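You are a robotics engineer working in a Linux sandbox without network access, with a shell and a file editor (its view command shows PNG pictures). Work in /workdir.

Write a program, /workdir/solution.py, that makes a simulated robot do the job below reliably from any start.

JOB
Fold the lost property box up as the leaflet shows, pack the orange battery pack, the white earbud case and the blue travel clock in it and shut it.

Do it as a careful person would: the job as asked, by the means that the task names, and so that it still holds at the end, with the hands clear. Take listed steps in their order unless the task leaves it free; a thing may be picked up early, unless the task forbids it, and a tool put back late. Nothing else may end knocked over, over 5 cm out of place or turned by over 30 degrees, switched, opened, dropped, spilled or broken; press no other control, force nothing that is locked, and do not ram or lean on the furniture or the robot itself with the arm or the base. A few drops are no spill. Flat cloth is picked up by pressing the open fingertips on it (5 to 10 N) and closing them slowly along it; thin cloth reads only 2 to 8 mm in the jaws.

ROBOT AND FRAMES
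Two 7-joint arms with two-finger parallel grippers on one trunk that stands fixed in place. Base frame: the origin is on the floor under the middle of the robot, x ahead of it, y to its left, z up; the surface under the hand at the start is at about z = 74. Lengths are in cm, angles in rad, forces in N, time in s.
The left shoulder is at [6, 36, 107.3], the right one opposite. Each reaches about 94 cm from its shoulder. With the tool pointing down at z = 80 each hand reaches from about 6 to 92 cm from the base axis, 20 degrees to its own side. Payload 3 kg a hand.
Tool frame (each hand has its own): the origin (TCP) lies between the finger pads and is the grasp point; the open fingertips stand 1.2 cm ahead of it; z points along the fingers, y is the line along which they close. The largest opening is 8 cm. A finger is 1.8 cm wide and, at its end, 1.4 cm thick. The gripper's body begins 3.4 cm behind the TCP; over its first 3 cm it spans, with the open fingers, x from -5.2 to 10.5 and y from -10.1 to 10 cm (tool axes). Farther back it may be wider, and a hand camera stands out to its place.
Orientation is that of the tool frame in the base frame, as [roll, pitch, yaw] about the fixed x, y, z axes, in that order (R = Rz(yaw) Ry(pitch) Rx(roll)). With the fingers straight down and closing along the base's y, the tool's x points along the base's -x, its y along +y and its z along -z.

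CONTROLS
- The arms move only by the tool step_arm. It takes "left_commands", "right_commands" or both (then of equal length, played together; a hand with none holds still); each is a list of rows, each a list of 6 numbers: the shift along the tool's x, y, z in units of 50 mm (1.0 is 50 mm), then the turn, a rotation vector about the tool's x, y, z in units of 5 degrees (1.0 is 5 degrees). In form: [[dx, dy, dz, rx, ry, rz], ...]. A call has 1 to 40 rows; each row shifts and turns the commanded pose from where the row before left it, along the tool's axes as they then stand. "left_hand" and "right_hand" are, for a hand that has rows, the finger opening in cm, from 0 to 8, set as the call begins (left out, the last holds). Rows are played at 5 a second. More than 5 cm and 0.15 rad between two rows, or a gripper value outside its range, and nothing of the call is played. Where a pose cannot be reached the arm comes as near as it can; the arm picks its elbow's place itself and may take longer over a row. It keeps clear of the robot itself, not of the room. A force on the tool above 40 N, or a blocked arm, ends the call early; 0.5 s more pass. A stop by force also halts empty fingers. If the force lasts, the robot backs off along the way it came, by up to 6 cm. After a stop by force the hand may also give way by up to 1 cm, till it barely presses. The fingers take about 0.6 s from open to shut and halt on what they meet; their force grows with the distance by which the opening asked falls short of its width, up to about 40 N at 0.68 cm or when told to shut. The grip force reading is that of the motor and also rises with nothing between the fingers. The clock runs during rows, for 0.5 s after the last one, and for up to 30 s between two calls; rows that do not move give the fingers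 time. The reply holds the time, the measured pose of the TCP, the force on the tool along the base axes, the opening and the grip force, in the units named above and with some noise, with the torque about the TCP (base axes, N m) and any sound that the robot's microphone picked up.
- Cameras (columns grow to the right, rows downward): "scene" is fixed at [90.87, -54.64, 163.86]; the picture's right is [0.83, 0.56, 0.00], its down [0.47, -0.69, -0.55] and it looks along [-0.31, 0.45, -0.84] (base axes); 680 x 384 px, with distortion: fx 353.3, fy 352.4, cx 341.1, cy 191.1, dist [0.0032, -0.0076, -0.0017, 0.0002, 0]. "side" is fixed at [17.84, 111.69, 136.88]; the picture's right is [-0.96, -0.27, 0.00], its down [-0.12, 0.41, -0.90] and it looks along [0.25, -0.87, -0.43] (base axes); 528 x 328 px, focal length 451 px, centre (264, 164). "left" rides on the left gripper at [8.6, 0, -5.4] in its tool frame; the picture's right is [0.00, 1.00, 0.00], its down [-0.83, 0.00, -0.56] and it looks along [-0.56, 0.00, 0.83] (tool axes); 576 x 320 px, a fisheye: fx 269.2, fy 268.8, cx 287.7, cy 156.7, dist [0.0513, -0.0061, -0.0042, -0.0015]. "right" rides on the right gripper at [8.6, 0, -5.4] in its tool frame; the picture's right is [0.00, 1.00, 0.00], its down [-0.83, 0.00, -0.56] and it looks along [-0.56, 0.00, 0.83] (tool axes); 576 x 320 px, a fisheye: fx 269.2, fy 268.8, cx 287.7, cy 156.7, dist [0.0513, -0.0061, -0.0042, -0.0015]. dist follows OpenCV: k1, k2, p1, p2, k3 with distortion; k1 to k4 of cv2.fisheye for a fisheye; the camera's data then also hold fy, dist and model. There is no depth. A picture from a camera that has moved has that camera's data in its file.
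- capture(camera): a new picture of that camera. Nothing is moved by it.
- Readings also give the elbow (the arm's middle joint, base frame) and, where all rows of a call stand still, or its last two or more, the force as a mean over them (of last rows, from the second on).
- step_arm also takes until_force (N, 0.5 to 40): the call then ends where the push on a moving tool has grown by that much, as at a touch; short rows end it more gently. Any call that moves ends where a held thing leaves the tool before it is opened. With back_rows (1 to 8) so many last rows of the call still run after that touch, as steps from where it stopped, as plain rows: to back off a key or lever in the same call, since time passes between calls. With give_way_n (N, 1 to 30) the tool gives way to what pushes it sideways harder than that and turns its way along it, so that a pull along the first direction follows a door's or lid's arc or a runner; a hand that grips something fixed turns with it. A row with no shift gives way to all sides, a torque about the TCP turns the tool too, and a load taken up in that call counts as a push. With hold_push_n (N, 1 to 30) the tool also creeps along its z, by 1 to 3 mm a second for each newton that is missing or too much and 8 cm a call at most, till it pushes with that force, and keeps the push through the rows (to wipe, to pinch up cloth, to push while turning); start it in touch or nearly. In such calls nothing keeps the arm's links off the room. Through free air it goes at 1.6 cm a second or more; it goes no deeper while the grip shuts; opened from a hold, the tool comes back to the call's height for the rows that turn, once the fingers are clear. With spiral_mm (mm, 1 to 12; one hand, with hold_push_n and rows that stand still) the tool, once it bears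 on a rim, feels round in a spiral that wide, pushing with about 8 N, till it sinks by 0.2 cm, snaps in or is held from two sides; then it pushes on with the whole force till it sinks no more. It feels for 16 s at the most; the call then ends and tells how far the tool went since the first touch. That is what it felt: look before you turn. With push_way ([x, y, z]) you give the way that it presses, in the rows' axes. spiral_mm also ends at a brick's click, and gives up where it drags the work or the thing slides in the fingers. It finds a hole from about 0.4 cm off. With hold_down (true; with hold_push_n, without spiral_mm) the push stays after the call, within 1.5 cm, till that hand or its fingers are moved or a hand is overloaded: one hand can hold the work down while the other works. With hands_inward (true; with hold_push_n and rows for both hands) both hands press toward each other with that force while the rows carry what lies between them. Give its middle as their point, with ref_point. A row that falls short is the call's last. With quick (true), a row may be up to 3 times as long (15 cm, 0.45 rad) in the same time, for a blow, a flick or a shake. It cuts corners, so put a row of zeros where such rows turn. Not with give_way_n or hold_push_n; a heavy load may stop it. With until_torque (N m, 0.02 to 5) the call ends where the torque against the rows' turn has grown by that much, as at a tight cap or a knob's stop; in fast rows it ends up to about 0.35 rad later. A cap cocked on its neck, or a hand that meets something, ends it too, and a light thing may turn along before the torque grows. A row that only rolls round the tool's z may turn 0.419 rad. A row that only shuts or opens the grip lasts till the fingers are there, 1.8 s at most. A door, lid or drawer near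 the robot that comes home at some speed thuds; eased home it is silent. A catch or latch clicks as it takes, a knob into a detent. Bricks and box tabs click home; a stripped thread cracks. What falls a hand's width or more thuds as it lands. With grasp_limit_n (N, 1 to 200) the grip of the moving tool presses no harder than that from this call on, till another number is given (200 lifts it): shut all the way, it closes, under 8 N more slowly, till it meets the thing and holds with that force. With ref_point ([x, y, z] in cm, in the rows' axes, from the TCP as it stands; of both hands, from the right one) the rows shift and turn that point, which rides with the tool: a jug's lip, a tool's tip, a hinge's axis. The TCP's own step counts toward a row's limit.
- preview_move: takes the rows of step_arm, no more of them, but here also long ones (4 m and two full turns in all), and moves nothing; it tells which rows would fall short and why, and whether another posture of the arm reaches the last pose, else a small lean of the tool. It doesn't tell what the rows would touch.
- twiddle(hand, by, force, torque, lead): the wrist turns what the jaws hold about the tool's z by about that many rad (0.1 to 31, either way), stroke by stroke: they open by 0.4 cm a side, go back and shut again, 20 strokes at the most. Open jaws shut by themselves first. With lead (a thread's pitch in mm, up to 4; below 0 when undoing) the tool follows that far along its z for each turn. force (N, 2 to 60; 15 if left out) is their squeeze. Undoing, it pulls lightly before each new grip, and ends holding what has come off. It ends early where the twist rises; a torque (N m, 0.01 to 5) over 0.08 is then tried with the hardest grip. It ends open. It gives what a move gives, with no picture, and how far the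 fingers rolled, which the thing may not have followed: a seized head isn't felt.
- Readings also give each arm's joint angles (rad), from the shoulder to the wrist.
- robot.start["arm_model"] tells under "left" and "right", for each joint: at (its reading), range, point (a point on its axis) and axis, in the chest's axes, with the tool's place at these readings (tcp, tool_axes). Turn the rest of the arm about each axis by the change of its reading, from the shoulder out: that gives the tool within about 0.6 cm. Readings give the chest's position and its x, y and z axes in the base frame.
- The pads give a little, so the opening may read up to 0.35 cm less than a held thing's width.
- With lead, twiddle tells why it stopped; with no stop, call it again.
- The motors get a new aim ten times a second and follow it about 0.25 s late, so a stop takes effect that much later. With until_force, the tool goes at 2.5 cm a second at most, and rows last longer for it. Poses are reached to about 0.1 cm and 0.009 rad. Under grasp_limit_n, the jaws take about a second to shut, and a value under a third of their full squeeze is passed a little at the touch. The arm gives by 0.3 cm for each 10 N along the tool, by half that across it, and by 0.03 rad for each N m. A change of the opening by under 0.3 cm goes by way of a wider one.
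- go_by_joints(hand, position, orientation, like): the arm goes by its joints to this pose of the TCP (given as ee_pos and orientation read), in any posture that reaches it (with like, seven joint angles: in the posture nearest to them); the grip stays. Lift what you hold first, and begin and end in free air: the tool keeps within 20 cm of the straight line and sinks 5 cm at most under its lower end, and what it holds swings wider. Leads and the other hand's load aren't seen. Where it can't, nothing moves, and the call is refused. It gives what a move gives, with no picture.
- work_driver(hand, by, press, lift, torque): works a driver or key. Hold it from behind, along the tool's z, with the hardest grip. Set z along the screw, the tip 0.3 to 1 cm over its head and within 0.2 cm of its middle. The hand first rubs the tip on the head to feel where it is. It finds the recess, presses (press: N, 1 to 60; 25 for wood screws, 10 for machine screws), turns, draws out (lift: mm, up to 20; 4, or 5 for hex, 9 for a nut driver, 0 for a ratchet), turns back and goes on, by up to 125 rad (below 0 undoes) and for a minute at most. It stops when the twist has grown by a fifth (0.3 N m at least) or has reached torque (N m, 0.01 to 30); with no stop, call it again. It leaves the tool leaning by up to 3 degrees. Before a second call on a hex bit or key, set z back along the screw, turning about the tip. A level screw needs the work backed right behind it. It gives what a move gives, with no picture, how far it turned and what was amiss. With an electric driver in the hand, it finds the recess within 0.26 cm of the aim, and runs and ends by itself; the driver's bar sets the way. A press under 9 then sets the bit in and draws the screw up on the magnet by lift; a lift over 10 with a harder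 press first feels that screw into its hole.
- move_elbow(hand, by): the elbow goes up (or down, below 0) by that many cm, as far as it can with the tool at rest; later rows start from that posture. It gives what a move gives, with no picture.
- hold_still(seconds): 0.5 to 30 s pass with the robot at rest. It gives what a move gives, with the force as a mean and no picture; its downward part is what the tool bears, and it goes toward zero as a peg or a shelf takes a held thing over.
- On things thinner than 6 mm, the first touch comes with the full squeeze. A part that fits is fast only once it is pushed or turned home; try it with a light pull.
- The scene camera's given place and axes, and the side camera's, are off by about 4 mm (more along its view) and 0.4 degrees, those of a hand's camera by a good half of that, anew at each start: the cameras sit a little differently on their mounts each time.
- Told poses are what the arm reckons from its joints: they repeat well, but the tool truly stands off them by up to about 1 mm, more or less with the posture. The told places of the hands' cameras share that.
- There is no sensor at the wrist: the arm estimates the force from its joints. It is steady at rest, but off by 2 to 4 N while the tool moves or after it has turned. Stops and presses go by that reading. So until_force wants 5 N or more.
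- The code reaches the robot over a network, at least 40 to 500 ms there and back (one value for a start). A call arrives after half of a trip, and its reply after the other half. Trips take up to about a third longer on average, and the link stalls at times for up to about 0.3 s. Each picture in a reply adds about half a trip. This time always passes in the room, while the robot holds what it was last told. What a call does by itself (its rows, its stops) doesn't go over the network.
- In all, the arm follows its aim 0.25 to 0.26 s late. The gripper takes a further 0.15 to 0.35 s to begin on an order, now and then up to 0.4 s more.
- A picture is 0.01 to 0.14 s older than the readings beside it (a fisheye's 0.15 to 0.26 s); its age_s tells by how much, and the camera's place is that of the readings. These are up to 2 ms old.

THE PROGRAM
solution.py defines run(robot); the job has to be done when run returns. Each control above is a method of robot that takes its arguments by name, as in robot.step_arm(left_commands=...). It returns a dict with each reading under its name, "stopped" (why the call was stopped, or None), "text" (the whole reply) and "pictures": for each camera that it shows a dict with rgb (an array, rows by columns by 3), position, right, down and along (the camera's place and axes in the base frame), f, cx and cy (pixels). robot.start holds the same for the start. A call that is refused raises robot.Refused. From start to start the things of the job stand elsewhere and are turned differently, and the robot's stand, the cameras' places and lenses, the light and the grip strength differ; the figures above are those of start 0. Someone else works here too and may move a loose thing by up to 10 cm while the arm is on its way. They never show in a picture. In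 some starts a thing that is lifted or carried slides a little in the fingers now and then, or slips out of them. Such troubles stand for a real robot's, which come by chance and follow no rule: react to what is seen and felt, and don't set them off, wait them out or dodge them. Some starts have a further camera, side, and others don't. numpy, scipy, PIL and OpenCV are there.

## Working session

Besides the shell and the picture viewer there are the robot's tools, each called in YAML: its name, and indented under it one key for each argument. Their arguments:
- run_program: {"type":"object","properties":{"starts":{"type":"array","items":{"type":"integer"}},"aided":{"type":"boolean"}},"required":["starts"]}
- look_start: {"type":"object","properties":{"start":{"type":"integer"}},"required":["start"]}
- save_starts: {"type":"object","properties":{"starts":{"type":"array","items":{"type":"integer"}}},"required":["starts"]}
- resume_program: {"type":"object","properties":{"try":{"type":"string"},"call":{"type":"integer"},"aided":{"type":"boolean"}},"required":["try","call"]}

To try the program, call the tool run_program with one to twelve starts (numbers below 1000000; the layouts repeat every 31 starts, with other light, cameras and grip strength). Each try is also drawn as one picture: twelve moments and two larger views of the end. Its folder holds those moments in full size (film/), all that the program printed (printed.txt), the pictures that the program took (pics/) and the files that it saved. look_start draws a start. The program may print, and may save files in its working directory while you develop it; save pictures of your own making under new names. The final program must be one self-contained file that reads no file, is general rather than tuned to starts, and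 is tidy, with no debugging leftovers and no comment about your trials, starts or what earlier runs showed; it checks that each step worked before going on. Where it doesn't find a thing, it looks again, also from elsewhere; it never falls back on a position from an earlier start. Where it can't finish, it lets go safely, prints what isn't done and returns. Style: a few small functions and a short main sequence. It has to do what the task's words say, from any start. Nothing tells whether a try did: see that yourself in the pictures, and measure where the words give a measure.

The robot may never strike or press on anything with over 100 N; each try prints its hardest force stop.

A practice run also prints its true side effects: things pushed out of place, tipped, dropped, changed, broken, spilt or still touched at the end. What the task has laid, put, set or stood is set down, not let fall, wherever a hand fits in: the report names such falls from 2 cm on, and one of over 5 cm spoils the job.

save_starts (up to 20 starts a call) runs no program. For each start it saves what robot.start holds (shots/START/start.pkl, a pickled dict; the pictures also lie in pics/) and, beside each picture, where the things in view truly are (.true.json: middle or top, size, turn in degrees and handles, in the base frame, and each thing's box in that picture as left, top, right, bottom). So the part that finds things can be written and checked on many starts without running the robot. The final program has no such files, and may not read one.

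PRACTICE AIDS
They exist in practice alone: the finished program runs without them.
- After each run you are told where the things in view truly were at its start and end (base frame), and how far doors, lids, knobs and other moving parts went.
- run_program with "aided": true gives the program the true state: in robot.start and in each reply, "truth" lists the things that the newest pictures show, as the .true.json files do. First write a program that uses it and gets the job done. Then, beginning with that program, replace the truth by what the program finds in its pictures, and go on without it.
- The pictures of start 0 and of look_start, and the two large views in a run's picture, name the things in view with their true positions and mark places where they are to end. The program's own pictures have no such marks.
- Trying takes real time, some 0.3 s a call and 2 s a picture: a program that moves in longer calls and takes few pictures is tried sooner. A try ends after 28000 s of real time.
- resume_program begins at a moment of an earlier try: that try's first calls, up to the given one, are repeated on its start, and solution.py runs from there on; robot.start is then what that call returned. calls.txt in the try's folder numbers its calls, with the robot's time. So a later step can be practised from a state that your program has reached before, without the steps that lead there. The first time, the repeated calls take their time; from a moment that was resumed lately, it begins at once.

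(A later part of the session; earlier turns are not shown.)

View /workdir/tmp/a.png

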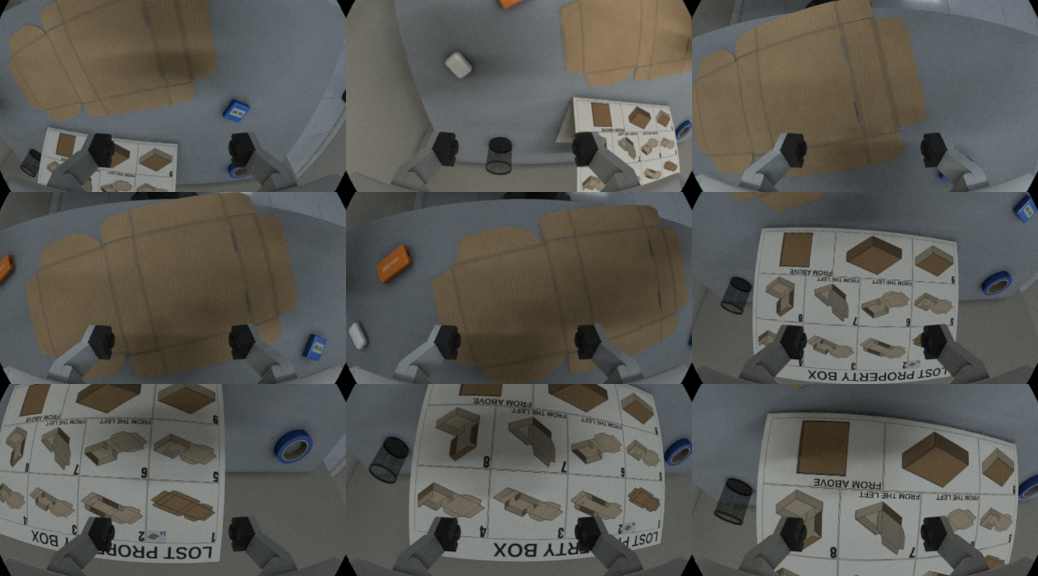

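```bash
cd /workdir && wc -l src/*.py && cat src/a_head.py src/b_arms.py
```

```text
  120 src/a_head.py
  148 src/b_arms.py
  345 src/c_see.py
  360 src/d_steps.py
  438 src/e_main.py
 1411 total
"""Folds the lost property box as its leaflet shows, packs the three things and shuts it.

Lengths are in cm and angles in degrees. Places on the box are (u, v, h): u across it, away from
the robot; v along it, from the lid toward the front wall; h above the table. The hand on the
side of the front wall is the box's front hand, the other one its back hand.
"""
import functools
import itertools
import math
import re

import cv2
import numpy as np
from scipy.optimize import least_squares
from scipy.spatial.transform import Rotation

X, Y, Z = np.eye(3)
HANDS = ('left', 'right')
SIDE = {'left': 1, 'right': -1}
TABLE = 74.0                    # height of the table top
REACH = 78.0                    # level distance from the shoulder that an upright hand reaches well
FARTHEST = 88.5                 # and that the tip of a far-leaning hand reaches
TIP = (0, 0, 1.2)               # middle of the fingertips, in the tool frame
TOE = (-0.9, 0, 1.2)            # their edge on the side away from the camera
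CAMERA = np.array([8.6, 0, -5.4])

HALF_U, HALF_V, WALL, LID, WING = 9.6, 8.45, 5.2, 16.2, 4.5
WING_U, WING_V = 9.2, -23.45
THINGS = {                      # length, width, height
    'orange battery pack': (8.2, 4.2, 2.0),
    'white earbud case': (5.8, 4.4, 2.2),
    'blue travel clock': (5.2, 5.2, 1.8),
}


class Trouble(Exception):
    """A move or a look did not go as planned; the step may be tried again."""


class Unfinished(Exception):
    """A step could not be done."""


# ---------------------------------------------------------------- geometry

def vec(*values):
    return np.array(values, float)


def unit(v):
    return v / np.linalg.norm(v)


def sin(angle):
    return math.sin(math.radians(angle))


def cos(angle):
    return math.cos(math.radians(angle))


def tan(angle):
    return math.tan(math.radians(angle))


def heading(v):
    return math.degrees(math.atan2(v[1], v[0]))


def wrap(angle, middle=0, period=360):
    return (angle - middle + period / 2) % period + middle - period / 2


def spin(axis, angle):
    return Rotation.from_rotvec(unit(axis) * math.radians(angle)).as_matrix()


def turned(pose, point, axis, angle):
    R = spin(axis, angle)
    return point + R @ (pose[0] - point), R @ pose[1]


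def shoulder(hand):
    return vec(6, 36 * SIDE[hand], TABLE)


class Frame:
    """Axes (u, v, h) on the table. They are mirrored where v points to the robot's right."""

    def __init__(self, origin, course):
        self.origin, self.course = vec(origin[0], origin[1], TABLE), course
        v = vec(cos(course), sin(course), 0)
        self.mirror = 1 if v[1] > 0 else -1
        self.axes = np.column_stack([np.cross(v, Z) * self.mirror, v, Z])
        self.front, self.back = HANDS[::self.mirror]

    def point(self, u, v, h=0):
        return self.origin + self.axes @ vec(u, v, h)

    def place(self, local):
        return self.origin + np.asarray(local) @ self.axes.T

    def toward(self, other, share):
        return Frame(self.origin + (other.origin - self.origin) * share,
                     self.course + wrap(other.course - self.course) * share)

    def near(self, other, distance, angle):
        return (np.linalg.norm(self.origin - other.origin) < distance
                and abs(wrap(self.course - other.course)) < angle)

    def pose(self, u, v, h, cam=180, lu=0, lv=0, at=TIP):
        """The tool's point `at` on (u, v, h), its camera toward `cam`, leaning by lu and lv."""
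        z = -unit(self.axes @ vec(tan(lu), tan(lv), 1))
        x = self.axes @ vec(cos(cam), sin(cam), 0)
        x = unit(x - z * (x @ z))
        R = np.column_stack([x, np.cross(z, x), z])
        return self.point(u, v, h) - R @ (vec(*at) * vec(1, self.mirror, 1)), R


BASE = Frame((0, 0), 90)


# ---------------------------------------------------------------- moving the arms

def split(hand, R):
    """An orientation as a lean and a heading within the range of that hand's wrist."""
    axis = np.cross(-Z, R[:, 2])
    lean = axis * math.acos(min(1.0, -R[2, 2])) / max(np.linalg.norm(axis), 1e-9)
    return lean, wrap(heading(Rotation.from_rotvec(-lean).apply(R[:, 0])), 180 - 45 * SIDE[hand])


def between(hand, a, b, share):
    (lean_a, head_a), (lean_b, head_b) = split(hand, a[1]), split(hand, b[1])
    lean = Rotation.from_rotvec(lean_a + (lean_b - lean_a) * share).as_matrix()
    return a[0] + (b[0] - a[0]) * share, lean @ spin(Z, head_a + (head_b - head_a) * share) @ np.diag([1., -1, -1])


def rows_of(start, path):
    rows = []
    for (p, R), (q, S) in zip([start] + path, path):
        turn = Rotation.from_matrix(R.T @ S).as_rotvec(degrees=True)
        rows.append(np.r_[R.T @ (q - p) / 5, turn / 5].tolist())
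    return rows


class Arms:
    """Plays paths of tool poses, each a (position, rotation) pair, and checks that they arrive."""

    def __init__(self, robot):
        self.robot, self.readings, self.clicks = robot, robot.start, 0
        self.aim, self.last_moved = {}, []
        self.settle(*HANDS)

    def settle(self, *hands):
        self.aim.update({hand: self.pose(hand) for hand in hands})

    def pose(self, hand):
        R = Rotation.from_euler('xyz', self.readings[hand + '_orientation']).as_matrix()
        return vec(*self.readings[hand + '_ee_pos']), R

    def width(self, hand):
        return self.readings[hand + '_gripper_width']

    def call(self, name, **arguments):
        try:
            reply = getattr(self.robot, name)(**arguments)
        except self.robot.Refused as refusal:
            raise Trouble(f'{name} was refused: {refusal}') from None
        if 'left_ee_pos' in reply:
            self.readings = reply
        self.clicks += sum(line.count('click') for line in reply['text'].splitlines() if 'heard' in line)
        return reply

    def wait(self, seconds):
        self.call('hold_still', seconds=seconds)

    def way(self, hand, *poses, step=3.0, turn=7.0):
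        """Rows from the present aim through the poses, slowing down before each."""
        a, path = self.aim[hand], []
        for b in poses:
            (lean_a, head_a), (lean_b, head_b) = split(hand, a[1]), split(hand, b[1])
            angle = math.hypot(math.degrees(np.linalg.norm(lean_b - lean_a)), head_b - head_a)
            length = np.linalg.norm(b[0] - a[0])
            n = max(1, math.ceil(length / step), math.ceil(angle / turn))
            marks = list(range(1, n)) + ([n - 0.4, n - 0.1] if length / n > 1.2 else []) + [n]
            path += [between(hand, a, b, mark / n) for mark in marks]
            a = b
        return path

    def play(self, paths, grip=None, pressing=False, holding=False, slack=0.9, **options):
        """With `pressing`, the hands keep their aim beyond the place where they stand.

        With `holding`, the path is given up when something leaves the fingers.
        Returns whether it ended at a touch that `until_force` asked for.
        """
        self.last_moved = list(paths)
        while any(paths.values()):
            n = min(40, max(map(len, paths.values())))
            parts = {hand: (path + (path[-1:] or [self.aim[hand]]) * n)[:n] for hand, path in paths.items()}
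            arguments = {hand + '_commands': rows_of(self.aim[hand], part) for hand, part in parts.items()}
            if grip is not None:
                arguments.update({hand + '_hand': float(min(grip, 8)) for hand in paths})
            stopped = self.call('step_arm', **arguments, **options)['stopped']
            if stopped and 'as much as was asked' in stopped:
                self.settle(*paths)
                return True
            if stopped and (holding or 'left the tool' not in stopped):
                self.settle(*HANDS)
                raise Trouble(stopped)
            if stopped:
                self.settle(*paths)
                row = min(n, int(re.search(r'row (\d+)', stopped)[1]))
                paths = {hand: self.way(hand, parts[hand][row - 1]) + path[row:] for hand, path in paths.items()}
                continue
            self.aim.update({hand: part[-1] for hand, part in parts.items()})
            miss, hand = max((np.linalg.norm(self.aim[hand][0] - self.pose(hand)[0]), hand) for hand in paths)
            if miss > slack:
                self.settle(*HANDS)
                raise Trouble(f'the {hand} hand fell short by {miss:.1f} cm')
            paths = {hand: path[n:] for hand, path in paths.items()}
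        if not pressing:
            self.settle(*paths)
        return False

    def go(self, hand, *poses, grip=None, step=3.0, turn=7.0, **options):
        return self.play({hand: self.way(hand, *poses, step=step, turn=turn)}, grip, **options)

    def both(self, poses, grip=None):
        self.play({hand: self.way(hand, *route) for hand, route in poses.items()}, grip)

    def grip(self, hand, opening, **options):
        self.play({hand: [self.aim[hand]] * 5}, opening, **options)
        return self.width(hand)

    def shifted(self, hand, by):
        return self.aim[hand][0] + by, self.aim[hand][1]

    def raised(self, hand, height=10):
        return self.shifted(hand, Z * max(0, TABLE + height - self.aim[hand][0][2]))

    def press(self, hand, force, rows=4, **options):
        down = self.aim[hand][1].T @ -Z
        self.play({hand: [self.aim[hand]] * rows}, slack=2.5, hold_push_n=force, push_way=down.tolist(), **options)

    def untwist(self, hand, most=0.6):
        """Undoes the twist that the arm gathers as it works, with the hand in free air."""
        q = self.readings[hand + '_joint angles']
        if abs(q[2]) > most:
            place = self.raised(hand, 20)[0]
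            self.call('go_by_joints', hand=hand, position=place.tolist(), orientation=list(self.readings[hand + '_orientation']),
                      like=[q[0] + q[2], abs(q[1]), 0, q[3], 0, abs(q[5]), q[6] + q[4]])
            self.settle(hand)

    def aside(self, *hands):
        """Raises the hands and takes them out to their own sides."""
        self.both({hand: [self.raised(hand, 15), BASE.pose(48, 44 * SIDE[hand], 24)] for hand in hands})

    def back_off(self):
        """Lets go of any card and draws both hands out along their fingers, the working one first."""
        for hand in sorted(HANDS, key=lambda hand: hand not in self.last_moved):
            for move in (lambda: self.grip(hand, max(2.5, self.width(hand) + 0.9), grasp_limit_n=200),
                         lambda: self.go(hand, self.shifted(hand, -self.aim[hand][1][:, 2] * 5), step=1, slack=3),
                         lambda: self.untwist(hand, 1.6),
                         lambda: self.go(hand, self.raised(hand, 15))):
                try:
                    move()
                except Trouble as trouble:
                    print(f'while backing off: {trouble}')
```

```bash
cd /workdir && cat src/c_see.py
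```

```text
# ---------------------------------------------------------------- the shape of the box

def strip(half, v0, v1, half1=None):
    return [(-half, v0), (half, v0), (half1 or half, v1), (-(half1 or half), v1)]


def make_panels():
    """Each panel's parent, a point of its crease, its outward way and its outline, lying flat."""
    panels = {
        'floor': (None, (0, 0), (0, 1), strip(HALF_U, -HALF_V, HALF_V)),
        'front wall': ('floor', (0, HALF_V), (0, 1), strip(9.5, HALF_V, 13.65)),
        'wall top': ('front wall', (0, 13.65), (0, 1), strip(9.1, 13.65, 14.13)),
        'inner wall': ('wall top', (0, 14.13), (0, 1), strip(9.1, 14.13, 19.1)),
        'back wall': ('floor', (0, -HALF_V), (0, -1), strip(9.5, -HALF_V, -13.68)),
        'lid': ('back wall', (0, -13.68), (0, -1), strip(WING_U, -13.68, -29.88)),
        'flap': ('lid', (0, -29.88), (0, -1), strip(8.7, -29.88, -34.4, 7.6)),
    }
    wing = [(9.2, -14.2), (10.9, -15.0), (12.4, -16.7), (13.7, -19.1), (13.7, -27.8), (9.2, -29.4)]
    ear = [(9.75, 8.23), (14.7, 8.23), (14.7, 12.2), (13.7, 14.1), (9.75, 14.1)]
    for s, side in SIDES.items():
        wall = [(9.6, -8.23), (14.8, -8.23), (14.8, 8.23), (9.6, 8.23)]
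        panels[f'{side} side'] = ('floor', (s * HALF_U, 0), (s, 0), [(s * u, v) for u, v in wall])
        panels[f'{side} wing'] = ('lid', (s * WING_U, 0), (s, 0), [(s * u, v) for u, v in wing])
        for e, end in ENDS.items():
            panels[f'{side} {end} ear'] = (f'{side} side', (0, e * 8.23), (0, e), [(s * u, e * v) for u, v in ear])
    return panels


def rim(corners):
    """Points along an outline in the middle of the card's thickness, and the outline's way there."""
    points, ways = [], []
    for a, b in zip(corners, corners[1:] + corners[:1]):
        a, b = vec(*a, 0.1), vec(*b, 0.1)
        n = max(1, round(np.linalg.norm(b - a) / 0.7))
        points += [a + (b - a) * k / n for k in range(n)]
        ways += [unit(b - a) * (k > 0) for k in range(n)]
    return np.array(points), np.array(ways)


SIDES, ENDS = {-1: 'near', 1: 'far'}, {-1: 'back', 1: 'front'}
PANELS = make_panels()
RIMS = {name: rim(panel[3]) for name, panel in PANELS.items()}


def folded(angles):
    """Each panel's rim points, rim ways and normal in (u, v, h) with the creases at these angles."""
    moves, shapes = {None: (np.eye(3), np.zeros(3))}, {}
    for name, (parent, spot, outward, _) in PANELS.items():
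        R, pivot = spin(np.cross(vec(*outward, 0), Z), angles.get(name, 0)), vec(*spot, 0.1)
        P, shift = moves[parent]
        R, shift = moves[name] = P @ R, shift + P @ (pivot - R @ pivot)
        shapes[name] = RIMS[name][0] @ R.T + shift, RIMS[name][1] @ R.T, R[:, 2]
    return shapes


# ---------------------------------------------------------------- pictures

def sample(image, pixels):
    grid = np.atleast_2d(pixels[..., 0]).astype(np.float32), np.atleast_2d(pixels[..., 1]).astype(np.float32)
    out = cv2.remap(image, *grid, cv2.INTER_LINEAR)
    return out.reshape(pixels.shape[:-1] + image.shape[2:])


class View:
    """A picture with its camera. Colours are told as ratios to the colour of the table."""

    def __init__(self, picture, offset=(0,) * 6, tool=None, opening=8.0):
        self.data, self.offset = picture, np.array(offset, float)
        self.axes = np.column_stack([picture[key] for key in ('right', 'down', 'along')])
        self.rgb = picture['rgb'].astype(np.float32) + 3
        self.usable = np.zeros(self.rgb.shape[:2], np.float32)
        self.usable[2:-2, 2:-2] = self.rgb[2:-2, 2:-2].max(2) > 10
        if tool is not None:
            self.hide_gripper(tool, opening)
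        smooth = cv2.GaussianBlur(self.rgb, (0, 0), 0.9)
        ratio = np.log(smooth / self.table_colour(smooth))
        self.rgb /= self.table_colour(smooth)
        self.warm, self.red = ratio[..., 0] - ratio[..., 2], ratio[..., 0] - ratio[..., 1]
        self.light = ratio.mean(2)
        self.tone = np.dstack([self.light, self.warm])
        self.card = np.clip((self.warm - 0.12) / 0.26, 0, 1) * (self.warm < 0.95)

    def hide_gripper(self, tool, opening):
        for s in (-1, 1):
            finger = [(x, s * (opening / 2 + y), z) for x in (-1.3, 1.3) for z, out in ((1.5, 1.9), (-3.4, 3.4)) for y in (-0.3, out)]
            body = [(x, s * y, -3.2) for x in (-3, 2.6) for y in np.linspace(0, 10.5, 8)]
            for part in (finger, body):
                pixels = self.project(tool[0] + np.array(part) @ tool[1].T, np.zeros(6), 1.7)
                cv2.fillConvexPoly(self.usable, cv2.convexHull(pixels.astype(np.int32)), 0)

    def table_colour(self, smooth):
        pixels = self.project(level_grid((42, 84), (-60, 60), 0, 0.7)).reshape(-1, 2)
        colours = sample(smooth, pixels)[sample(self.usable, pixels) > 0.99]
        if len(colours) < 50:
            colours = smooth[self.usable > 0]
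        warm = np.log(colours[:, 0] / colours[:, 2])
        plain = colours[abs(warm - np.percentile(warm, 15)) < 0.1]
        return np.median(plain / plain.mean(1, keepdims=True), 0) * np.median(plain)

    def project(self, points, offset=None, widest=1.15):
        offset = self.offset if offset is None else offset
        local = ((points - self.data['position']) @ self.axes - offset[:3]) @ Rotation.from_rotvec(offset[3:], degrees=True).as_matrix()
        radius = np.hypot(local[..., 0], local[..., 1]) + 1e-9
        t = np.arctan2(radius, local[..., 2])
        k = np.r_[self.data.get('dist', []), np.zeros(5)]
        if self.data.get('model') == 'fisheye':
            bent = np.minimum(t, 1.2)
            out = t * (1 + sum(k[i] * bent ** (2 * i + 2) for i in range(4)))
        else:
            out = np.tan(np.minimum(t, widest))
            out = out * (1 + k[0] * np.minimum(out, 1.4) ** 2 + k[1] * np.minimum(out, 1.4) ** 4)
        scale = np.where(t < widest, out, 3.0) / radius
        focal = vec(self.data['f'], self.data.get('fy', self.data['f']))
        return local[..., :2] * scale[..., None] * focal + vec(self.data['cx'], self.data['cy'])

    def flat(self, image, grid):
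        """The image as it falls on a grid of points, and where it is seen at all."""
        pixels = self.project(grid)
        return sample(image, pixels), sample(self.usable, pixels) > 0.99

    def silhouette(self, box, shapes):
        mask = np.zeros(self.usable.shape, np.uint8)
        for points, _, _ in shapes.values():
            cv2.fillPoly(mask, [np.round(self.project(box.place(points)) * 16).astype(np.int32)], 255, cv2.LINE_AA, 4)
        return mask.astype(np.float32) / 255


def level_grid(xs, ys, height, density):
    """Points on a level plane; rows run with x and columns with y."""
    x, y = np.meshgrid(*(np.arange(a, b, 1 / density) for a, b in (xs, ys)), indexing='ij')
    return np.dstack([x, y, np.full_like(x, TABLE + height)])


PLAN_DENSITY = 2
PLAN = level_grid((20, 115), (-90, 90), 0, PLAN_DENSITY)


def take(arms, hand, offset):
    arms.wait(0.5)
    picture = arms.call('capture', camera=hand)['pictures'][hand]
    return View(picture, offset, arms.pose(hand), arms.width(hand))


def camera_over(frame, u, v, h, pitch=15, cam=180):
    return frame.pose(u, v, h, cam, -pitch * cos(cam), -pitch * sin(cam), CAMERA)


# ---------------------------------------------------------------- finding the table

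def first_line(views, grid):
    """A point of the first row of the grid along which the colour changes from end to end."""
    changes = []
    for view in views:
        colour, seen = view.flat(np.log(cv2.GaussianBlur(view.rgb, (0, 0), 0.8) + 0.05), grid)
        seen &= cv2.dilate(view.flat(view.warm, grid)[0], np.ones((7, 3))) < 0.36
        colour = cv2.blur(colour, (5, 1))
        changes.append(np.ma.array(np.linalg.norm(colour[4:] - colour[:-4], axis=2), mask=~(seen[4:] & seen[:-4])))
    changes = np.ma.hstack(changes)
    strength = np.ma.median(changes, 1).filled(0) * (changes.count(1) > 30)
    first = np.argmax(strength > max(0.045, 0.45 * strength.max()))
    return grid[2 + first + strength[first:first + 5].argmax(), 0]


def find_edge(views, box):
    """The x of the table's near edge."""
    return first_line(views, level_grid((25, box.origin[0]), (-44, 54), 0, 4)[::-1])[0]


def free_table(views, box, edge):
    """The cells of the plan that show bare table: plain ground that joins the blank without a line between."""
    across = level_grid((edge + 2, edge + 26), (44, 90), 0, 4).transpose(1, 0, 2)
    left, right = first_line(views[0::2], across)[1], first_line(views[1::2], across * vec(1, -1, 1))[1]
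    lines = seen = False
    for view in views:
        colour, visible = view.flat(cv2.GaussianBlur(np.log(view.rgb + 0.05), (0, 0), 1.2), PLAN)
        change = cv2.morphologyEx(colour, cv2.MORPH_GRADIENT, np.ones((3, 3))).max(2)
        visible = cv2.erode(visible.astype(np.uint8), np.ones((3, 3))) > 0
        lines, seen = lines | visible & (change > 0.1), seen | visible
    on_table = (PLAN[..., 0] > edge + 1) & (PLAN[..., 1] < left - 1) & (PLAN[..., 1] > right + 1)
    plain = cv2.morphologyEx((seen & ~lines & on_table).astype(np.uint8), cv2.MORPH_OPEN, np.ones((7, 7)))
    _, regions = cv2.connectedComponents(plain, connectivity=4)
    blank = footprint(box, folded({}), PLAN)
    beside = cv2.dilate(blank, np.ones((15, 15))) > blank
    return np.isin(regions, regions[beside]) & (plain > 0)


# ---------------------------------------------------------------- finding the box

def footprint(box, shapes, grid):
    mask = np.zeros(grid.shape[:2], np.uint8)
    cell = grid[1, 0, 0] - grid[0, 0, 0]
    for points, _, _ in shapes.values():
        cells = (box.place(points) - grid[0, 0])[:, 1::-1] / cell
        cv2.fillPoly(mask, [np.round(cells * 16).astype(np.int32)], 1, cv2.LINE_8, 4)
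    return mask


def search_box(views, angles, courses):
    """The place and course at which the box's outline best covers the card seen from above."""
    grid = level_grid((-10, 140), (-105, 105), 0.2, 1.5)
    votes, count = 0, 0
    for view in views:
        card, seen = view.flat(view.card, grid)
        votes, count = votes + (2 * card - 1) * seen, count + seen
    votes = (votes / np.maximum(count, 1)).astype(np.float32)
    window, shapes, best = level_grid((-40, 40), (-40, 40), 0, 1.5), folded(angles), (-np.inf, None)
    for course in courses:
        inside = footprint(Frame((0, 0), course), shapes, window)
        template = 2.0 * inside - cv2.dilate(inside, np.ones((7, 7), np.uint8))
        _, score, _, (column, row) = cv2.minMaxLoc(cv2.matchTemplate(votes, template.astype(np.float32), cv2.TM_CCORR))
        if score > best[0]:
            best = score, Frame(grid[row, column] - window[0, 0], course)
    return best[1]


def match_rim(view, box, shapes, trusted, span):
    """Pairs points of the box's outline with the card's edge, sought within `span` pixels."""
    points, ways = (np.vstack([shapes[name][i] for name in trusted]) for i in (0, 1))
    normals = np.vstack([np.tile(shapes[name][2], (len(shapes[name][0]), 1)) for name in trusted])
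    pixels = view.project(box.place(points))
    along = view.project(box.place(points + ways * 0.2)) - pixels
    length = np.linalg.norm(along, axis=1)
    out = along[:, ::-1] * vec(1, -1) / (length[:, None] + 1e-9)
    mask = view.silhouette(box, shapes)
    sense = sample(mask, pixels - 3.5 * out) - sample(mask, pixels + 3.5 * out)
    out *= np.sign(sense)[:, None]
    face = ((view.project(box.place(points + normals * 0.1)) - pixels) * out).sum(1)
    points = points + normals * 0.1 * np.sign(face)[:, None]
    keep = (abs(sense) > 0.95) & (length > 0.4) & (sample(view.usable, pixels) > 0.99)
    points, pixels, out = points[keep], pixels[keep], out[keep]
    if not keep.any():
        return points, pixels, out, 0
    steps = np.arange(-span - 5, span + 5.1, 0.5)
    lines = pixels[:, None] + steps[:, None] * out[:, None]
    card, seen = sample(view.card, lines), sample(view.usable, lines)
    brown = sample(view.rgb[..., 0] - view.rgb[..., 2], lines)
    drop = cv2.filter2D(card, -1, np.r_[np.ones(7), 0, -np.ones(7)][None] / 7)
    at = 10 + (drop - 0.01 * abs(steps))[:, 10:-10].argmax(1)
    each = np.arange(len(at))
    around = (each[:, None], at[:, None] + np.arange(-9, 10))
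    inner, outer = brown[around][:, :4].mean(1), brown[around][:, -4:].mean(1)
    shift = steps[at] + 5.5 * ((brown[around][:, 4:-4].mean(1) - outer) / np.maximum(inner - outer, 0.05) - 0.5)
    found = (drop[each, at] > 0.55) & (seen[around].min(1) > 0.99)
    return points[found], (pixels + shift[:, None] * out)[found], out[found], len(at)


def fit_box(views, box, angles, trusted, calibrate=False):
    """Refines the box's place, and with `calibrate` the seat of the views' camera on its mount.

    Returns the box and the share of its outline that was found where it should be.
    """
    shapes = folded(angles)
    for span in (20, 10, 4, 3):
        matches = [match_rim(view, box, shapes, trusted, span) for view in views]
        if sum(len(match[0]) for match in matches) < 15:
            return box, 0.0

        def errors(x):
            moved = Frame(box.origin[:2] + x[:2], box.course + x[2])
            offset = x[3:] if calibrate else None
            return np.concatenate([((view.project(moved.place(points), offset) - edges) * out).sum(1)
                                   for view, (points, edges, out, _) in zip(views, matches)])

        def with_prior(x):
            return np.r_[errors(x), x[:3] * 0.05, x[3:] * 2]

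        start = np.r_[np.zeros(3), views[0].offset if calibrate else []]
        x = least_squares(with_prior, start, loss='cauchy', f_scale=span / 4, diff_step=None).x
        share = (abs(errors(x)) < 2).sum() / sum(match[3] for match in matches)
        box = Frame(box.origin[:2] + x[:2], box.course + x[2])
        for view in views if calibrate else ():
            view.offset = x[3:]
    return box, share


def edge_strength(view, box, shape):
    """How strongly the picture changes across a panel's outline, summed along it."""
    pixels = view.project(box.place(shape[0]))
    along = view.project(box.place(shape[0] + shape[1] * 0.2)) - pixels
    across = along[:, ::-1] * vec(1, -1) / (np.linalg.norm(along, axis=1, keepdims=True) + 0.3)
    change = np.linalg.norm(sample(view.tone, pixels + 1.5 * across) - sample(view.tone, pixels - 1.5 * across), axis=1)
    return (np.minimum(change, 0.3) * (sample(view.usable, pixels) > 0.99)).sum()


def mismatch(view, box, shapes):
    """The number of pixels in which the box's silhouette and the card seen differ."""
    return (abs(view.silhouette(box, shapes) - view.card) * view.usable).sum()


def sticking_out(view, box, angles):
    """The area of card seen close beside the box's silhouette, as a share of the silhouette."""
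    mask = view.silhouette(box, folded(angles))
    ring = cv2.dilate(mask, np.ones((41, 41))) - cv2.dilate(mask, np.ones((11, 11)))
    return (ring * view.card * view.usable).sum() / (mask.sum() + 1)


def fit_creases(views, box, angles, ranges):
    """The angles of some creases at which the box best agrees with the pictures."""
    @functools.cache
    def agreement(values):
        shapes = folded({**angles, **dict(zip(ranges, values))})
        return sum(sum(edge_strength(view, box, shapes[name]) for name in ranges) - 0.004 * mismatch(view, box, shapes)
                   for view in views)

    best = max(itertools.product(*(range(a, b + 1, 2 if len(ranges) == 1 else 10) for a, b in ranges.values())), key=agreement)
    for step in (4, 4, 2, 2, 1):
        best = max(itertools.product(*((value - step, value, value + step) for value in best)), key=agreement)
    return dict(zip(ranges, best))


# ---------------------------------------------------------------- finding the things

def thing_colour(view, name):
    if 'orange' in name:
        return (view.warm > 0.85) & (view.red > 0.33)
    if 'blue' in name:
        return view.warm < -0.28
    plain = (abs(view.warm) < 0.2) * view.usable
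    level = cv2.blur(view.light * plain, (151, 151)) / (cv2.blur(plain, (151, 151)) + 1e-3)
    return (view.light - level > 0.17) & (view.warm > -0.12) & (view.warm < 0.26)


def find_thing(view, name, xs, ys, floor=0.0):
    """The best match for the thing within the bounds: (misfit, middle, course of its length)."""
    length, width, height = THINGS[name]
    colour = cv2.morphologyEx(thing_colour(view, name).astype(np.uint8), cv2.MORPH_OPEN, np.ones((3, 3), np.uint8))
    colour = cv2.morphologyEx(colour, cv2.MORPH_CLOSE, np.ones((5, 5), np.uint8))
    top, foot = level_grid(xs, ys, floor + height - 0.25, 5), level_grid(xs, ys, floor + 0.35, 5)
    found = []
    for contour in cv2.findContours(colour, cv2.RETR_EXTERNAL, cv2.CHAIN_APPROX_SIMPLE)[0]:
        if not 100 < cv2.contourArea(cv2.convexHull(contour)) < 40000:
            continue
        blob = cv2.fillConvexPoly(np.zeros(colour.shape, np.float32), cv2.convexHull(contour), 1)
        cells = np.argwhere((view.flat(blob, top)[0] > 0.5) & (view.flat(blob, foot)[0] > 0.5)).astype(np.float32)
        if len(cells) < 150:
            continue
        middle, size, angle = cv2.minAreaRect(cells)
        ring = (cv2.dilate(blob, np.ones((15, 15))) - cv2.dilate(blob, np.ones((7, 7)))) * view.usable > 0
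        misfit = abs(max(size) / 5 - length) + abs(min(size) / 5 - width)
        misfit += 6 * colour[ring].sum() / (ring.sum() + 1) + 4 * max(0, 0.9 - len(cells) / (size[0] * size[1] + 1))
        misfit += 20 * (1 - view.usable[cv2.dilate(blob, np.ones((5, 5))) > 0].mean())
        found.append((misfit, top[0, 0] * vec(1, 1, 0) + vec(middle[0] / 5, middle[1] / 5, TABLE), angle + 90 * (size[0] < size[1])))
    return min(found, key=lambda match: match[0], default=(np.inf, None, None))
```

```bash
cd /workdir && cat src/d_steps.py
```

```text
# ---------------------------------------------------------------- handling the card

class Hinge:
    """A point on a panel's crease, and the edge of a shut hand's fingertips that works the panel."""

    def __init__(self, box, u, v, outward, cam, lv=0):
        self.box, self.spot, self.cam, self.lv = box, vec(u, v), cam, lv
        self.outward = vec(cos(outward), sin(outward))
        self.toe = (-0.9 * cos(outward - cam), 0, 1.2)

    def pose(self, out, h, lean):
        lu, lv = self.outward * lean
        return self.box.pose(*(self.spot + self.outward * out), h, self.cam, lu, lv + self.lv, self.toe)

    def arc(self, angle, radius, lean):
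        """On the panel's underside when the panel is folded up by that angle."""
        return self.pose(radius * cos(angle) + 0.1 * sin(angle), 0.1 + radius * sin(angle) - 0.1 * cos(angle), lean)


def hold_down(arms, hand, box, u, v, *attitude):
    arms.go(hand, arms.raised(hand), box.pose(u, v, 9, *attitude), grip=0)
    arms.go(hand, box.pose(u, v, 1.0, *attitude))
    arms.press(hand, 23, hold_down=True)


def ease_up(arms, hand):
    arms.go(hand, arms.shifted(hand, Z * 2.5), step=0.3, slack=2.5)
    arms.go(hand, arms.raised(hand, 12))


def pinch(arms, hand, pose_at, height, opening, thickness):
    """Comes down over an upright wall and grips it."""
    arms.go(hand, arms.raised(hand), pose_at(9), grip=opening)
    arms.go(hand, pose_at(height))
    width = arms.grip(hand, 0, grasp_limit_n=200)
    if not thickness[0] < width < thickness[1]:
        raise Trouble(f'the {hand} hand holds {width:.2f} cm where it expected a wall')


def pinch_side(arms, hand, box, side, end, flare=0):
    def pose_at(h):
        return box.pose(side * (HALF_U + (h - 0.1) * tan(flare)), 5.8 * end, h, 180 - 90 * end, flare * side, 26 * end)
    pinch(arms, hand, pose_at, 3.2, 4.5, (0.05, 0.5))


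def pinch_front(arms, box, lean=0):
    pinch(arms, box.front, lambda h: box.pose(0, 8.2, h, 180, lean), 3.0, 4, (0.4, 1.0))


def let_go(arms, hand, opening=4):
    arms.grip(hand, opening)
    arms.go(hand, arms.raised(hand, 12))


def tipping(arms, hand, box, u, angle):
    """The path of a hand that holds the box and tips it about the line at u on the table."""
    axis = np.cross(Z, box.axes[:, 0] * np.sign(u))
    return [turned(arms.aim[hand], box.point(u, 0), axis, t) for t in np.linspace(0, angle, 2 + int(angle / 3))]


def reach_under(arms, hand, hinge, length):
    """Brings the fingertips under a panel that stands out over the table's edge."""
    arms.go(hand, arms.raised(hand), hinge.pose(length + 1.8, 9, 25), hinge.pose(length + 1.8, -2.3, 25),
            hinge.pose(length - 0.8, -2.3, 25), grip=0)


def crease(arms, hand, hinge, length, over, overhanging, lean=10):
    """Folds a panel well past upright and keeps it there a while, since it springs back."""
    def pose(out, h):
        return hinge.pose(out, h, lean * np.clip(1 - out / (length - 1.3), 0, 1))

    def arc(t):
        radius = length - 1.2
        return pose(radius * cos(t) + 0.1 * sin(t), 0.1 + radius * sin(t) - 0.1 * cos(t))

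    if overhanging:
        reach_under(arms, hand, hinge, length)
        rise = [hinge.arc(t, length - np.interp(t, [0, 90], [0.8, 1.2]), np.interp(t, [0, 90], [25, lean]))
                for t in range(-15, 91, 15)]
    else:
        arms.go(hand, arms.raised(hand), pose(length + 0.8, 9), pose(length + 0.8, 0.45), grip=0)
        rise = [pose((length - 0.1) * cos(t), max(0.45, length * sin(t) - 1.1)) for t in range(15, 86, 10)]
    arms.go(hand, *rise, step=1.5)
    arms.go(hand, *map(arc, np.linspace(90, over, 9)), step=1.0)
    arms.wait(5)
    arms.go(hand, *map(arc, np.linspace(over, 70, 7)), pose(length - 1.3, length - 1), pose(length - 1.3, 10), step=1.5)


def leaning_in(hand, point, cam):
    """A pose with the fingertips on the point, leaning toward the shoulder where it is far out."""
    away = (point - shoulder(hand))[:2]
    lean = min(25.0, max(0.0, np.linalg.norm(away) - REACH) * 2.8)
    return BASE.pose(point[0], point[1], point[2] - TABLE, cam, *(-unit(away) * lean))


def drag_spot(hand, box, goal, v, edge):
    def room(u):
        ends = [frame.point(u, v) for frame in (box, goal)]
        return min(min(p[0] - edge, REACH + 3 - np.linalg.norm(p - shoulder(hand))) for p in ends) - 0.3 * abs(u)
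    return max(range(-6, 7, 2), key=room), v


def drag(arms, box, goal, edge):
    """Slides the flat blank under a fingertip of each hand, aiming past the goal since they slip."""
    lanes = {box.front: 5.5, box.back: -25.5}
    length = max(np.linalg.norm(box.point(0, v) - goal.point(0, v)) for v in lanes.values())
    goal = box.toward(goal, 1 + 2 / max(length, 4))
    spots = {hand: drag_spot(hand, box, goal, v, edge) for hand, v in lanes.items()}

    def poses(frame, h):
        return {hand: leaning_in(hand, frame.point(*spot, h), 180) for hand, spot in spots.items()}

    arms.both({hand: [arms.raised(hand, 15), poses(box, 14)[hand], poses(box, 0.8)[hand]] for hand in spots}, grip=0)
    arms.play({hand: arms.way(hand, pose, step=0.1) for hand, pose in poses(box, -0.05).items()}, pressing=True)
    path = [poses(box.toward(goal, share), -0.05) for share in np.linspace(0, 1, 7 + int(length / 0.3))]
    arms.play({hand: [step[hand] for step in path] for hand in spots}, pressing=True)
    arms.both({hand: [arms.shifted(hand, Z * 3)] for hand in spots})


def carry_box(arms, hand, box, goal):
    """Slides the box to the goal by the wall that the hand holds."""
    angle, shift = wrap(goal.course - box.course), goal.origin - box.origin
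    n = 2 + int(max(np.linalg.norm(shift), abs(angle)) / 2)
    path = []
    for k in range(1, n + 1):
        share = (1 - cos(180 * k / n)) / 2
        p, R = turned(arms.aim[hand], box.origin, Z, angle * share)
        path.append((p + shift * share + Z * 0.15 * min(1, 5 * share, 5 - 5 * share), R))
    arms.play({hand: path})


# ---------------------------------------------------------------- the folds

def start_far_side(arms, box, extra):
    """Holds the far side flat and lifts the rest, so that the side stays a little off the table."""
    front, back = box.front, box.back
    arms.both({front: [arms.raised(front), box.pose(-10, 14, 13, 90)], back: [arms.raised(back), box.pose(10, -14, 13, 230)]})
    hinge, length = Hinge(box, HALF_U, 3, 180, 0), 2 * HALF_U + WALL
    reach_under(arms, front, hinge, length)
    hold_down(arms, back, box, HALF_U + 2.7, -7, 250, 10, -8)
    lift = [hinge.arc(t, length - 0.8, 25) for t in np.linspace(-4, 36 + extra, 14)]
    arms.go(front, *lift)
    arms.wait(3)
    arms.go(front, *lift[:3:-1], hinge.pose(length + 3, 2, 25))
    ease_up(arms, back)


def fold_side(arms, box, side, over):
    """Side 1 is the far one, side -1 the near one, which stands out over the table's edge."""
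    holder, worker = (box.front, box.back)[::side]
    arms.both({worker: [arms.raised(worker), box.pose(15 * side, -13 * side, 12, 90 + 90 * side)],
               holder: [arms.raised(holder), box.pose(-7 * side, 15 * side, 12, 180 - 90 * side)]})
    hold_down(arms, holder, box, *{1: (-7, 6, 90, 12, 13), -1: (6, -7.5, 270, 0, -18)}[side])
    crease(arms, worker, Hinge(box, HALF_U * side, -7.3 * side, 90 - 90 * side, 90 + 90 * side, -3 * side), WALL, over, side < 0)
    ease_up(arms, holder)


def fold_ear(arms, box, side, end, over):
    """Swings an ear in while the other hand steadies the side that it hangs on."""
    worker, holder = (box.front, box.back)[::end]
    cam = 180 - 70 * end

    def pose(t, gap, h=3.0):
        facing = cos(cam) * side * cos(t) + sin(cam) * end * sin(t)
        off = gap + 0.1 + 0.9 * abs(facing) + 1.8 * math.sqrt(max(0, 1 - facing ** 2))
        return box.pose(side * (9.85 - 4 * sin(t) + off * cos(t)), end * (8.03 + 4 * cos(t) + off * sin(t)), h, cam,
                        np.interp(t, [0, 60], [-8, 0]) if side > 0 else 0, 10 * end)

    arms.go(worker, arms.raised(worker), pose(-25, 1.5, 10), grip=0)
    pinch_side(arms, holder, box, side, -end, 5)
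    arms.go(worker, pose(-25, 1.5))
    arms.go(worker, *[pose(t, 0) for t in np.linspace(-12, over, 14)], step=1.2)
    arms.wait(5)
    arms.go(worker, *[pose(t, 0.3) for t in np.linspace(over, 55, 7)], step=1.5)
    arms.go(worker, arms.raised(worker, 12))
    let_go(arms, holder)


def scoop(arms, hand, holder, box, hinge, length):
    """The holder tips the box, so that the other hand gets under the end of a flat panel."""
    up = tipping(arms, holder, box, -HALF_U, 18)
    arms.go(hand, arms.raised(hand, 12), hinge.pose(length + 3, 12, 28), hinge.pose(length + 3, 2.6, 28), grip=0)
    arms.play({holder: up})
    arms.go(hand, hinge.pose(length - 1.2, 2.6, 28))
    arms.play({holder: up[::-1]})


def raise_front_wall(arms, box):
    hinge = Hinge(box, 7, HALF_V, 90, 90)
    scoop(arms, box.front, box.back, box, hinge, 10.65)
    arms.go(box.front, *[hinge.arc(t, 9.75 - t / 180, 28 - t / 9) for t in range(22, 93, 7)], step=1.5)
    arms.wait(3)
    arms.go(box.front, hinge.pose(9, 9, 10), step=1.5)


def roll_inner_wall(arms, box):
    """One finger backs the front wall while the other rolls the inner wall over and down."""
    def pose(v, h, lean, opening=5.6):
        return box.pose(-1, v, h, 180, 0, lean, (0, (opening - 0.4) / 2, 1.2))

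    hand = box.front
    arms.go(hand, arms.raised(hand, 13), pose(26, 12, 20), pose(26, 2.5, 43), grip=5.6)
    for place in ((18, 2.5, 43), (15, 4.6, 43), (12, 4.8, 43), (10, 4.5, 43), (8.65, 4.2, 43), (8.65, 3.9, 31), (8.65, 3.6, 20)):
        arms.go(hand, pose(*place), step=1.0, turn=4)
    for place in ((8.65, 3.1, 15, 5.1), (8.65, 2.6, 10, 4.6), (8.65, 2.2, 7, 4.0), (8.65, 1.9, 5, 3.4),
                  (8.65, 1.9, 2, 2.6), (8.6, 1.9, 0, 1.8), (8.6, 1.9, 0, 1.1)):
        path = [between(hand, arms.aim[hand], pose(*place), share) for share in (1 / 3, 2 / 3, 1, 1)]
        arms.play({hand: path}, place[3], grasp_limit_n=25)
    arms.grip(hand, 0, grasp_limit_n=30)


def press_tabs_home(arms, box, clicks):
    """The fingers push the double wall down, and slide on till the palm presses it, till the tabs click."""
    hand = box.front
    for depth in (0.5, 0.25, 0.1, 0.1):
        arms.grip(hand, 0, grasp_limit_n=5)
        try:
            arms.go(hand, box.pose(-1, 8.2, depth), step=0.05, pressing=True, slack=2.5)
            if arms.clicks < clicks:
                arms.wait(6)
            arms.go(hand, (arms.pose(hand)[0], arms.aim[hand][1]), step=0.15)
        except Trouble as trouble:
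            print(f'pressing the tabs home: {trouble}')
        if arms.clicks >= clicks:
            break
        arms.grip(hand, 0, grasp_limit_n=200)
    let_go(arms, hand, 3)


def raise_back_wall(arms, box):
    """Swings the back wall up with the lid on it, while the front hand holds the front wall."""
    hinge, length = Hinge(box, 6, -HALF_V, 270, 270), 25.95
    pinch_front(arms, box)
    scoop(arms, box.back, box.front, box, hinge, length)
    sweep = [hinge.arc(t, length - 1.3 - t / 75, 28 + t * 14 / 90) for t in range(10, 91, 10)]
    arms.go(box.back, *sweep, step=2)
    arms.wait(4)
    arms.go(box.back, *sweep[:0:-1], hinge.pose(30, 9, 32), hinge.pose(30, 26, 30), step=2)
    let_go(arms, box.front)


def fold_flap(arms, box, rise):
    """Grips the flap of the raised lid and folds it while laying the lid back on the table."""
    def pose(rise, angle, out=2.8):
        v = -HALF_V - 21.35 * cos(rise) - out * cos(rise + angle)
        return box.pose(0, v, 0.1 + 21.35 * sin(rise) + out * sin(rise + angle), 180, 0, rise + angle - 90)

    hand = box.back
    pinch_front(arms, box)
    arms.go(hand, pose(rise, 0, 8), grip=8)
    arms.go(hand, pose(rise, 0))
    if arms.grip(hand, 0) < 0.05:
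        raise Trouble('the flap is not between the fingers')
    arms.go(hand, *[pose(rise + (2 - rise) * k, 120 * k) for k in np.linspace(0, 1, 12)], holding=True)
    arms.wait(5)
    arms.go(hand, pose(2, 105), pose(2, 90), pose(2, 75))
    arms.grip(hand, 5)
    arms.go(hand, pose(2, 75, 9), arms.raised(hand, 14))
    let_go(arms, box.front)


def start_far_wing(arms, box, extra):
    """Holds the far wing flat and tips the box, so that the wing stays a little off the table."""
    pinch_front(arms, box, -10)
    hold_down(arms, box.back, box, WING_U + 2.3, WING_V, 250, 10, -8)
    up = tipping(arms, box.front, box, 9.5, 43 + extra)
    arms.play({box.front: up})
    arms.wait(3)
    arms.play({box.front: up[::-1]})
    ease_up(arms, box.back)
    let_go(arms, box.front)


def fold_wing(arms, box, side, over):
    front, back = box.front, box.back
    cam = 90 + 90 * side
    arms.both({back: [arms.raised(back, 13), box.pose(13 * side, WING_V - 12, 14, cam)],
               front: [arms.raised(front, 13), box.pose(-6.5 * side, WING_V + 13, 13, 110)]})
    hold_down(arms, front, box, *{1: (-6, -15.3, 135, -4, 6), -1: (7, -16, 100, 6, 10)}[side])
    crease(arms, back, Hinge(box, WING_U * side, WING_V - 3, 90 - 90 * side, cam, -3), WING, over, side < 0, 16 - 3 * side)
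    ease_up(arms, front)


def lid_point(angle, out, off=0.0):
    """(v, h) on the lid when it has swung by that angle; the back wall stands up first."""
    wall = min(90, 0.76 * angle)
    return vec(-HALF_V - 5.23 * cos(wall) - out * cos(angle) - off * sin(angle),
               0.1 + 5.23 * sin(wall) + out * sin(angle) - off * cos(angle))


def behind_lid(box, angle, gap=0.1):
    lu = np.interp(angle, [130, 157], [0, 8])
    out, lean = np.interp(angle, [72, 100, 135], [10, 12, 12.5]), np.interp(angle, [100, 150, 170], [42, 35, 31])
    return box.pose(2, *lid_point(angle, out, gap), 270, lu, -lean, TOE)


def lift_lid(arms, box, start):
    """The front hand lifts the lid by its flap, and the back hand takes it over."""
    def on_flap(angle, out=2.9):
        way = angle + np.interp(angle, [2, 30], [88, 68])
        return box.pose(-3, *(lid_point(angle, LID) + out * vec(-cos(way), sin(way))), 180, 0, way - 90, (0, 0, 0))

    front, back = box.front, box.back
    arms.aside(back)
    arms.go(front, arms.raised(front, 15), on_flap(start, 13), grip=8)
    arms.go(front, on_flap(start))
    if arms.grip(front, 0) < 0.05:
        raise Trouble('the flap is not between the fingers')
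    arms.go(front, *map(on_flap, np.linspace(start, 80, 13)), holding=True)
    arms.go(back, behind_lid(box, 80, 14), behind_lid(box, 80, 0.3), grip=0)
    arms.grip(front, 3)
    arms.go(front, on_flap(80, 10))
    swing_lid(arms, box, [behind_lid(box, t) for t in np.linspace(80, 135, 10)])


def take_up_lid(arms, box):
    """For a lid that has sprung back half way: the back wall has to stand before the wings come down."""
    def behind_wall(gap, h):
        return box.pose(2, -HALF_V - gap, h, 270, 0, -42, TOE)

    arms.aside(box.back)
    arms.go(box.back, behind_wall(16, 14), behind_wall(8, 4.4), grip=0)
    swing_lid(arms, box, [behind_wall(4, 4.4), behind_wall(0.2, 4.4), behind_wall(0.2, 5.6), behind_lid(box, 135)])


def swing_lid(arms, box, path):
    """The back hand swings the lid on, while the front hand keeps the box from sliding."""
    def before_wall(gap):
        return box.pose(0, 8.65 + gap, 4.2, 90, 0, 30, TOE)

    arms.go(box.front, box.pose(0, 14, 22, 135, 0, 30), box.pose(0, 14, 12, 90, 0, 30), before_wall(3), before_wall(0), grip=7)
    arms.go(box.back, *path, step=1.2)
    arms.go(box.front, before_wall(6))


def tuck_flap(arms, box):
    """The front hand bends the flap in while the back hand lowers the lid."""
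    def toe(v, h):
        return box.pose(-1.5, v, h, 90, -10, 36, TOE)

    front, back = box.front, box.back
    arms.go(front, toe(16, 10), grip=0)
    arms.go(back, *[behind_lid(box, t) for t in np.linspace(135, 157, 6)], step=2)
    arms.go(front, toe(11, 9.8), toe(9, 9.2), toe(7.5, 8.6), toe(6.2, 8.4), step=0.7)
    angles, marks = np.linspace(157, 167, 8), [157, 164, 167]
    arms.play({back: [behind_lid(box, t) for t in angles],
               front: [toe(np.interp(t, marks, [6.2, 6.6, 7.0]), np.interp(t, marks, [8.4, 7.3, 7.0])) for t in angles]})
    arms.go(front, toe(19, 13))
    arms.go(back, *[behind_lid(box, t) for t in np.linspace(167, 171, 4)])
    ease_up(arms, back)


def press_lid(arms, box):
    hand = box.front
    arms.go(hand, arms.raised(hand, 14), box.pose(0, 5.8, 13, 90), box.pose(0, 5.8, 9, 90), grip=0)
    arms.go(hand, box.pose(0, 5.8, 5.35, 90), step=0.2)
    arms.wait(2)
    ease_up(arms, hand)
```

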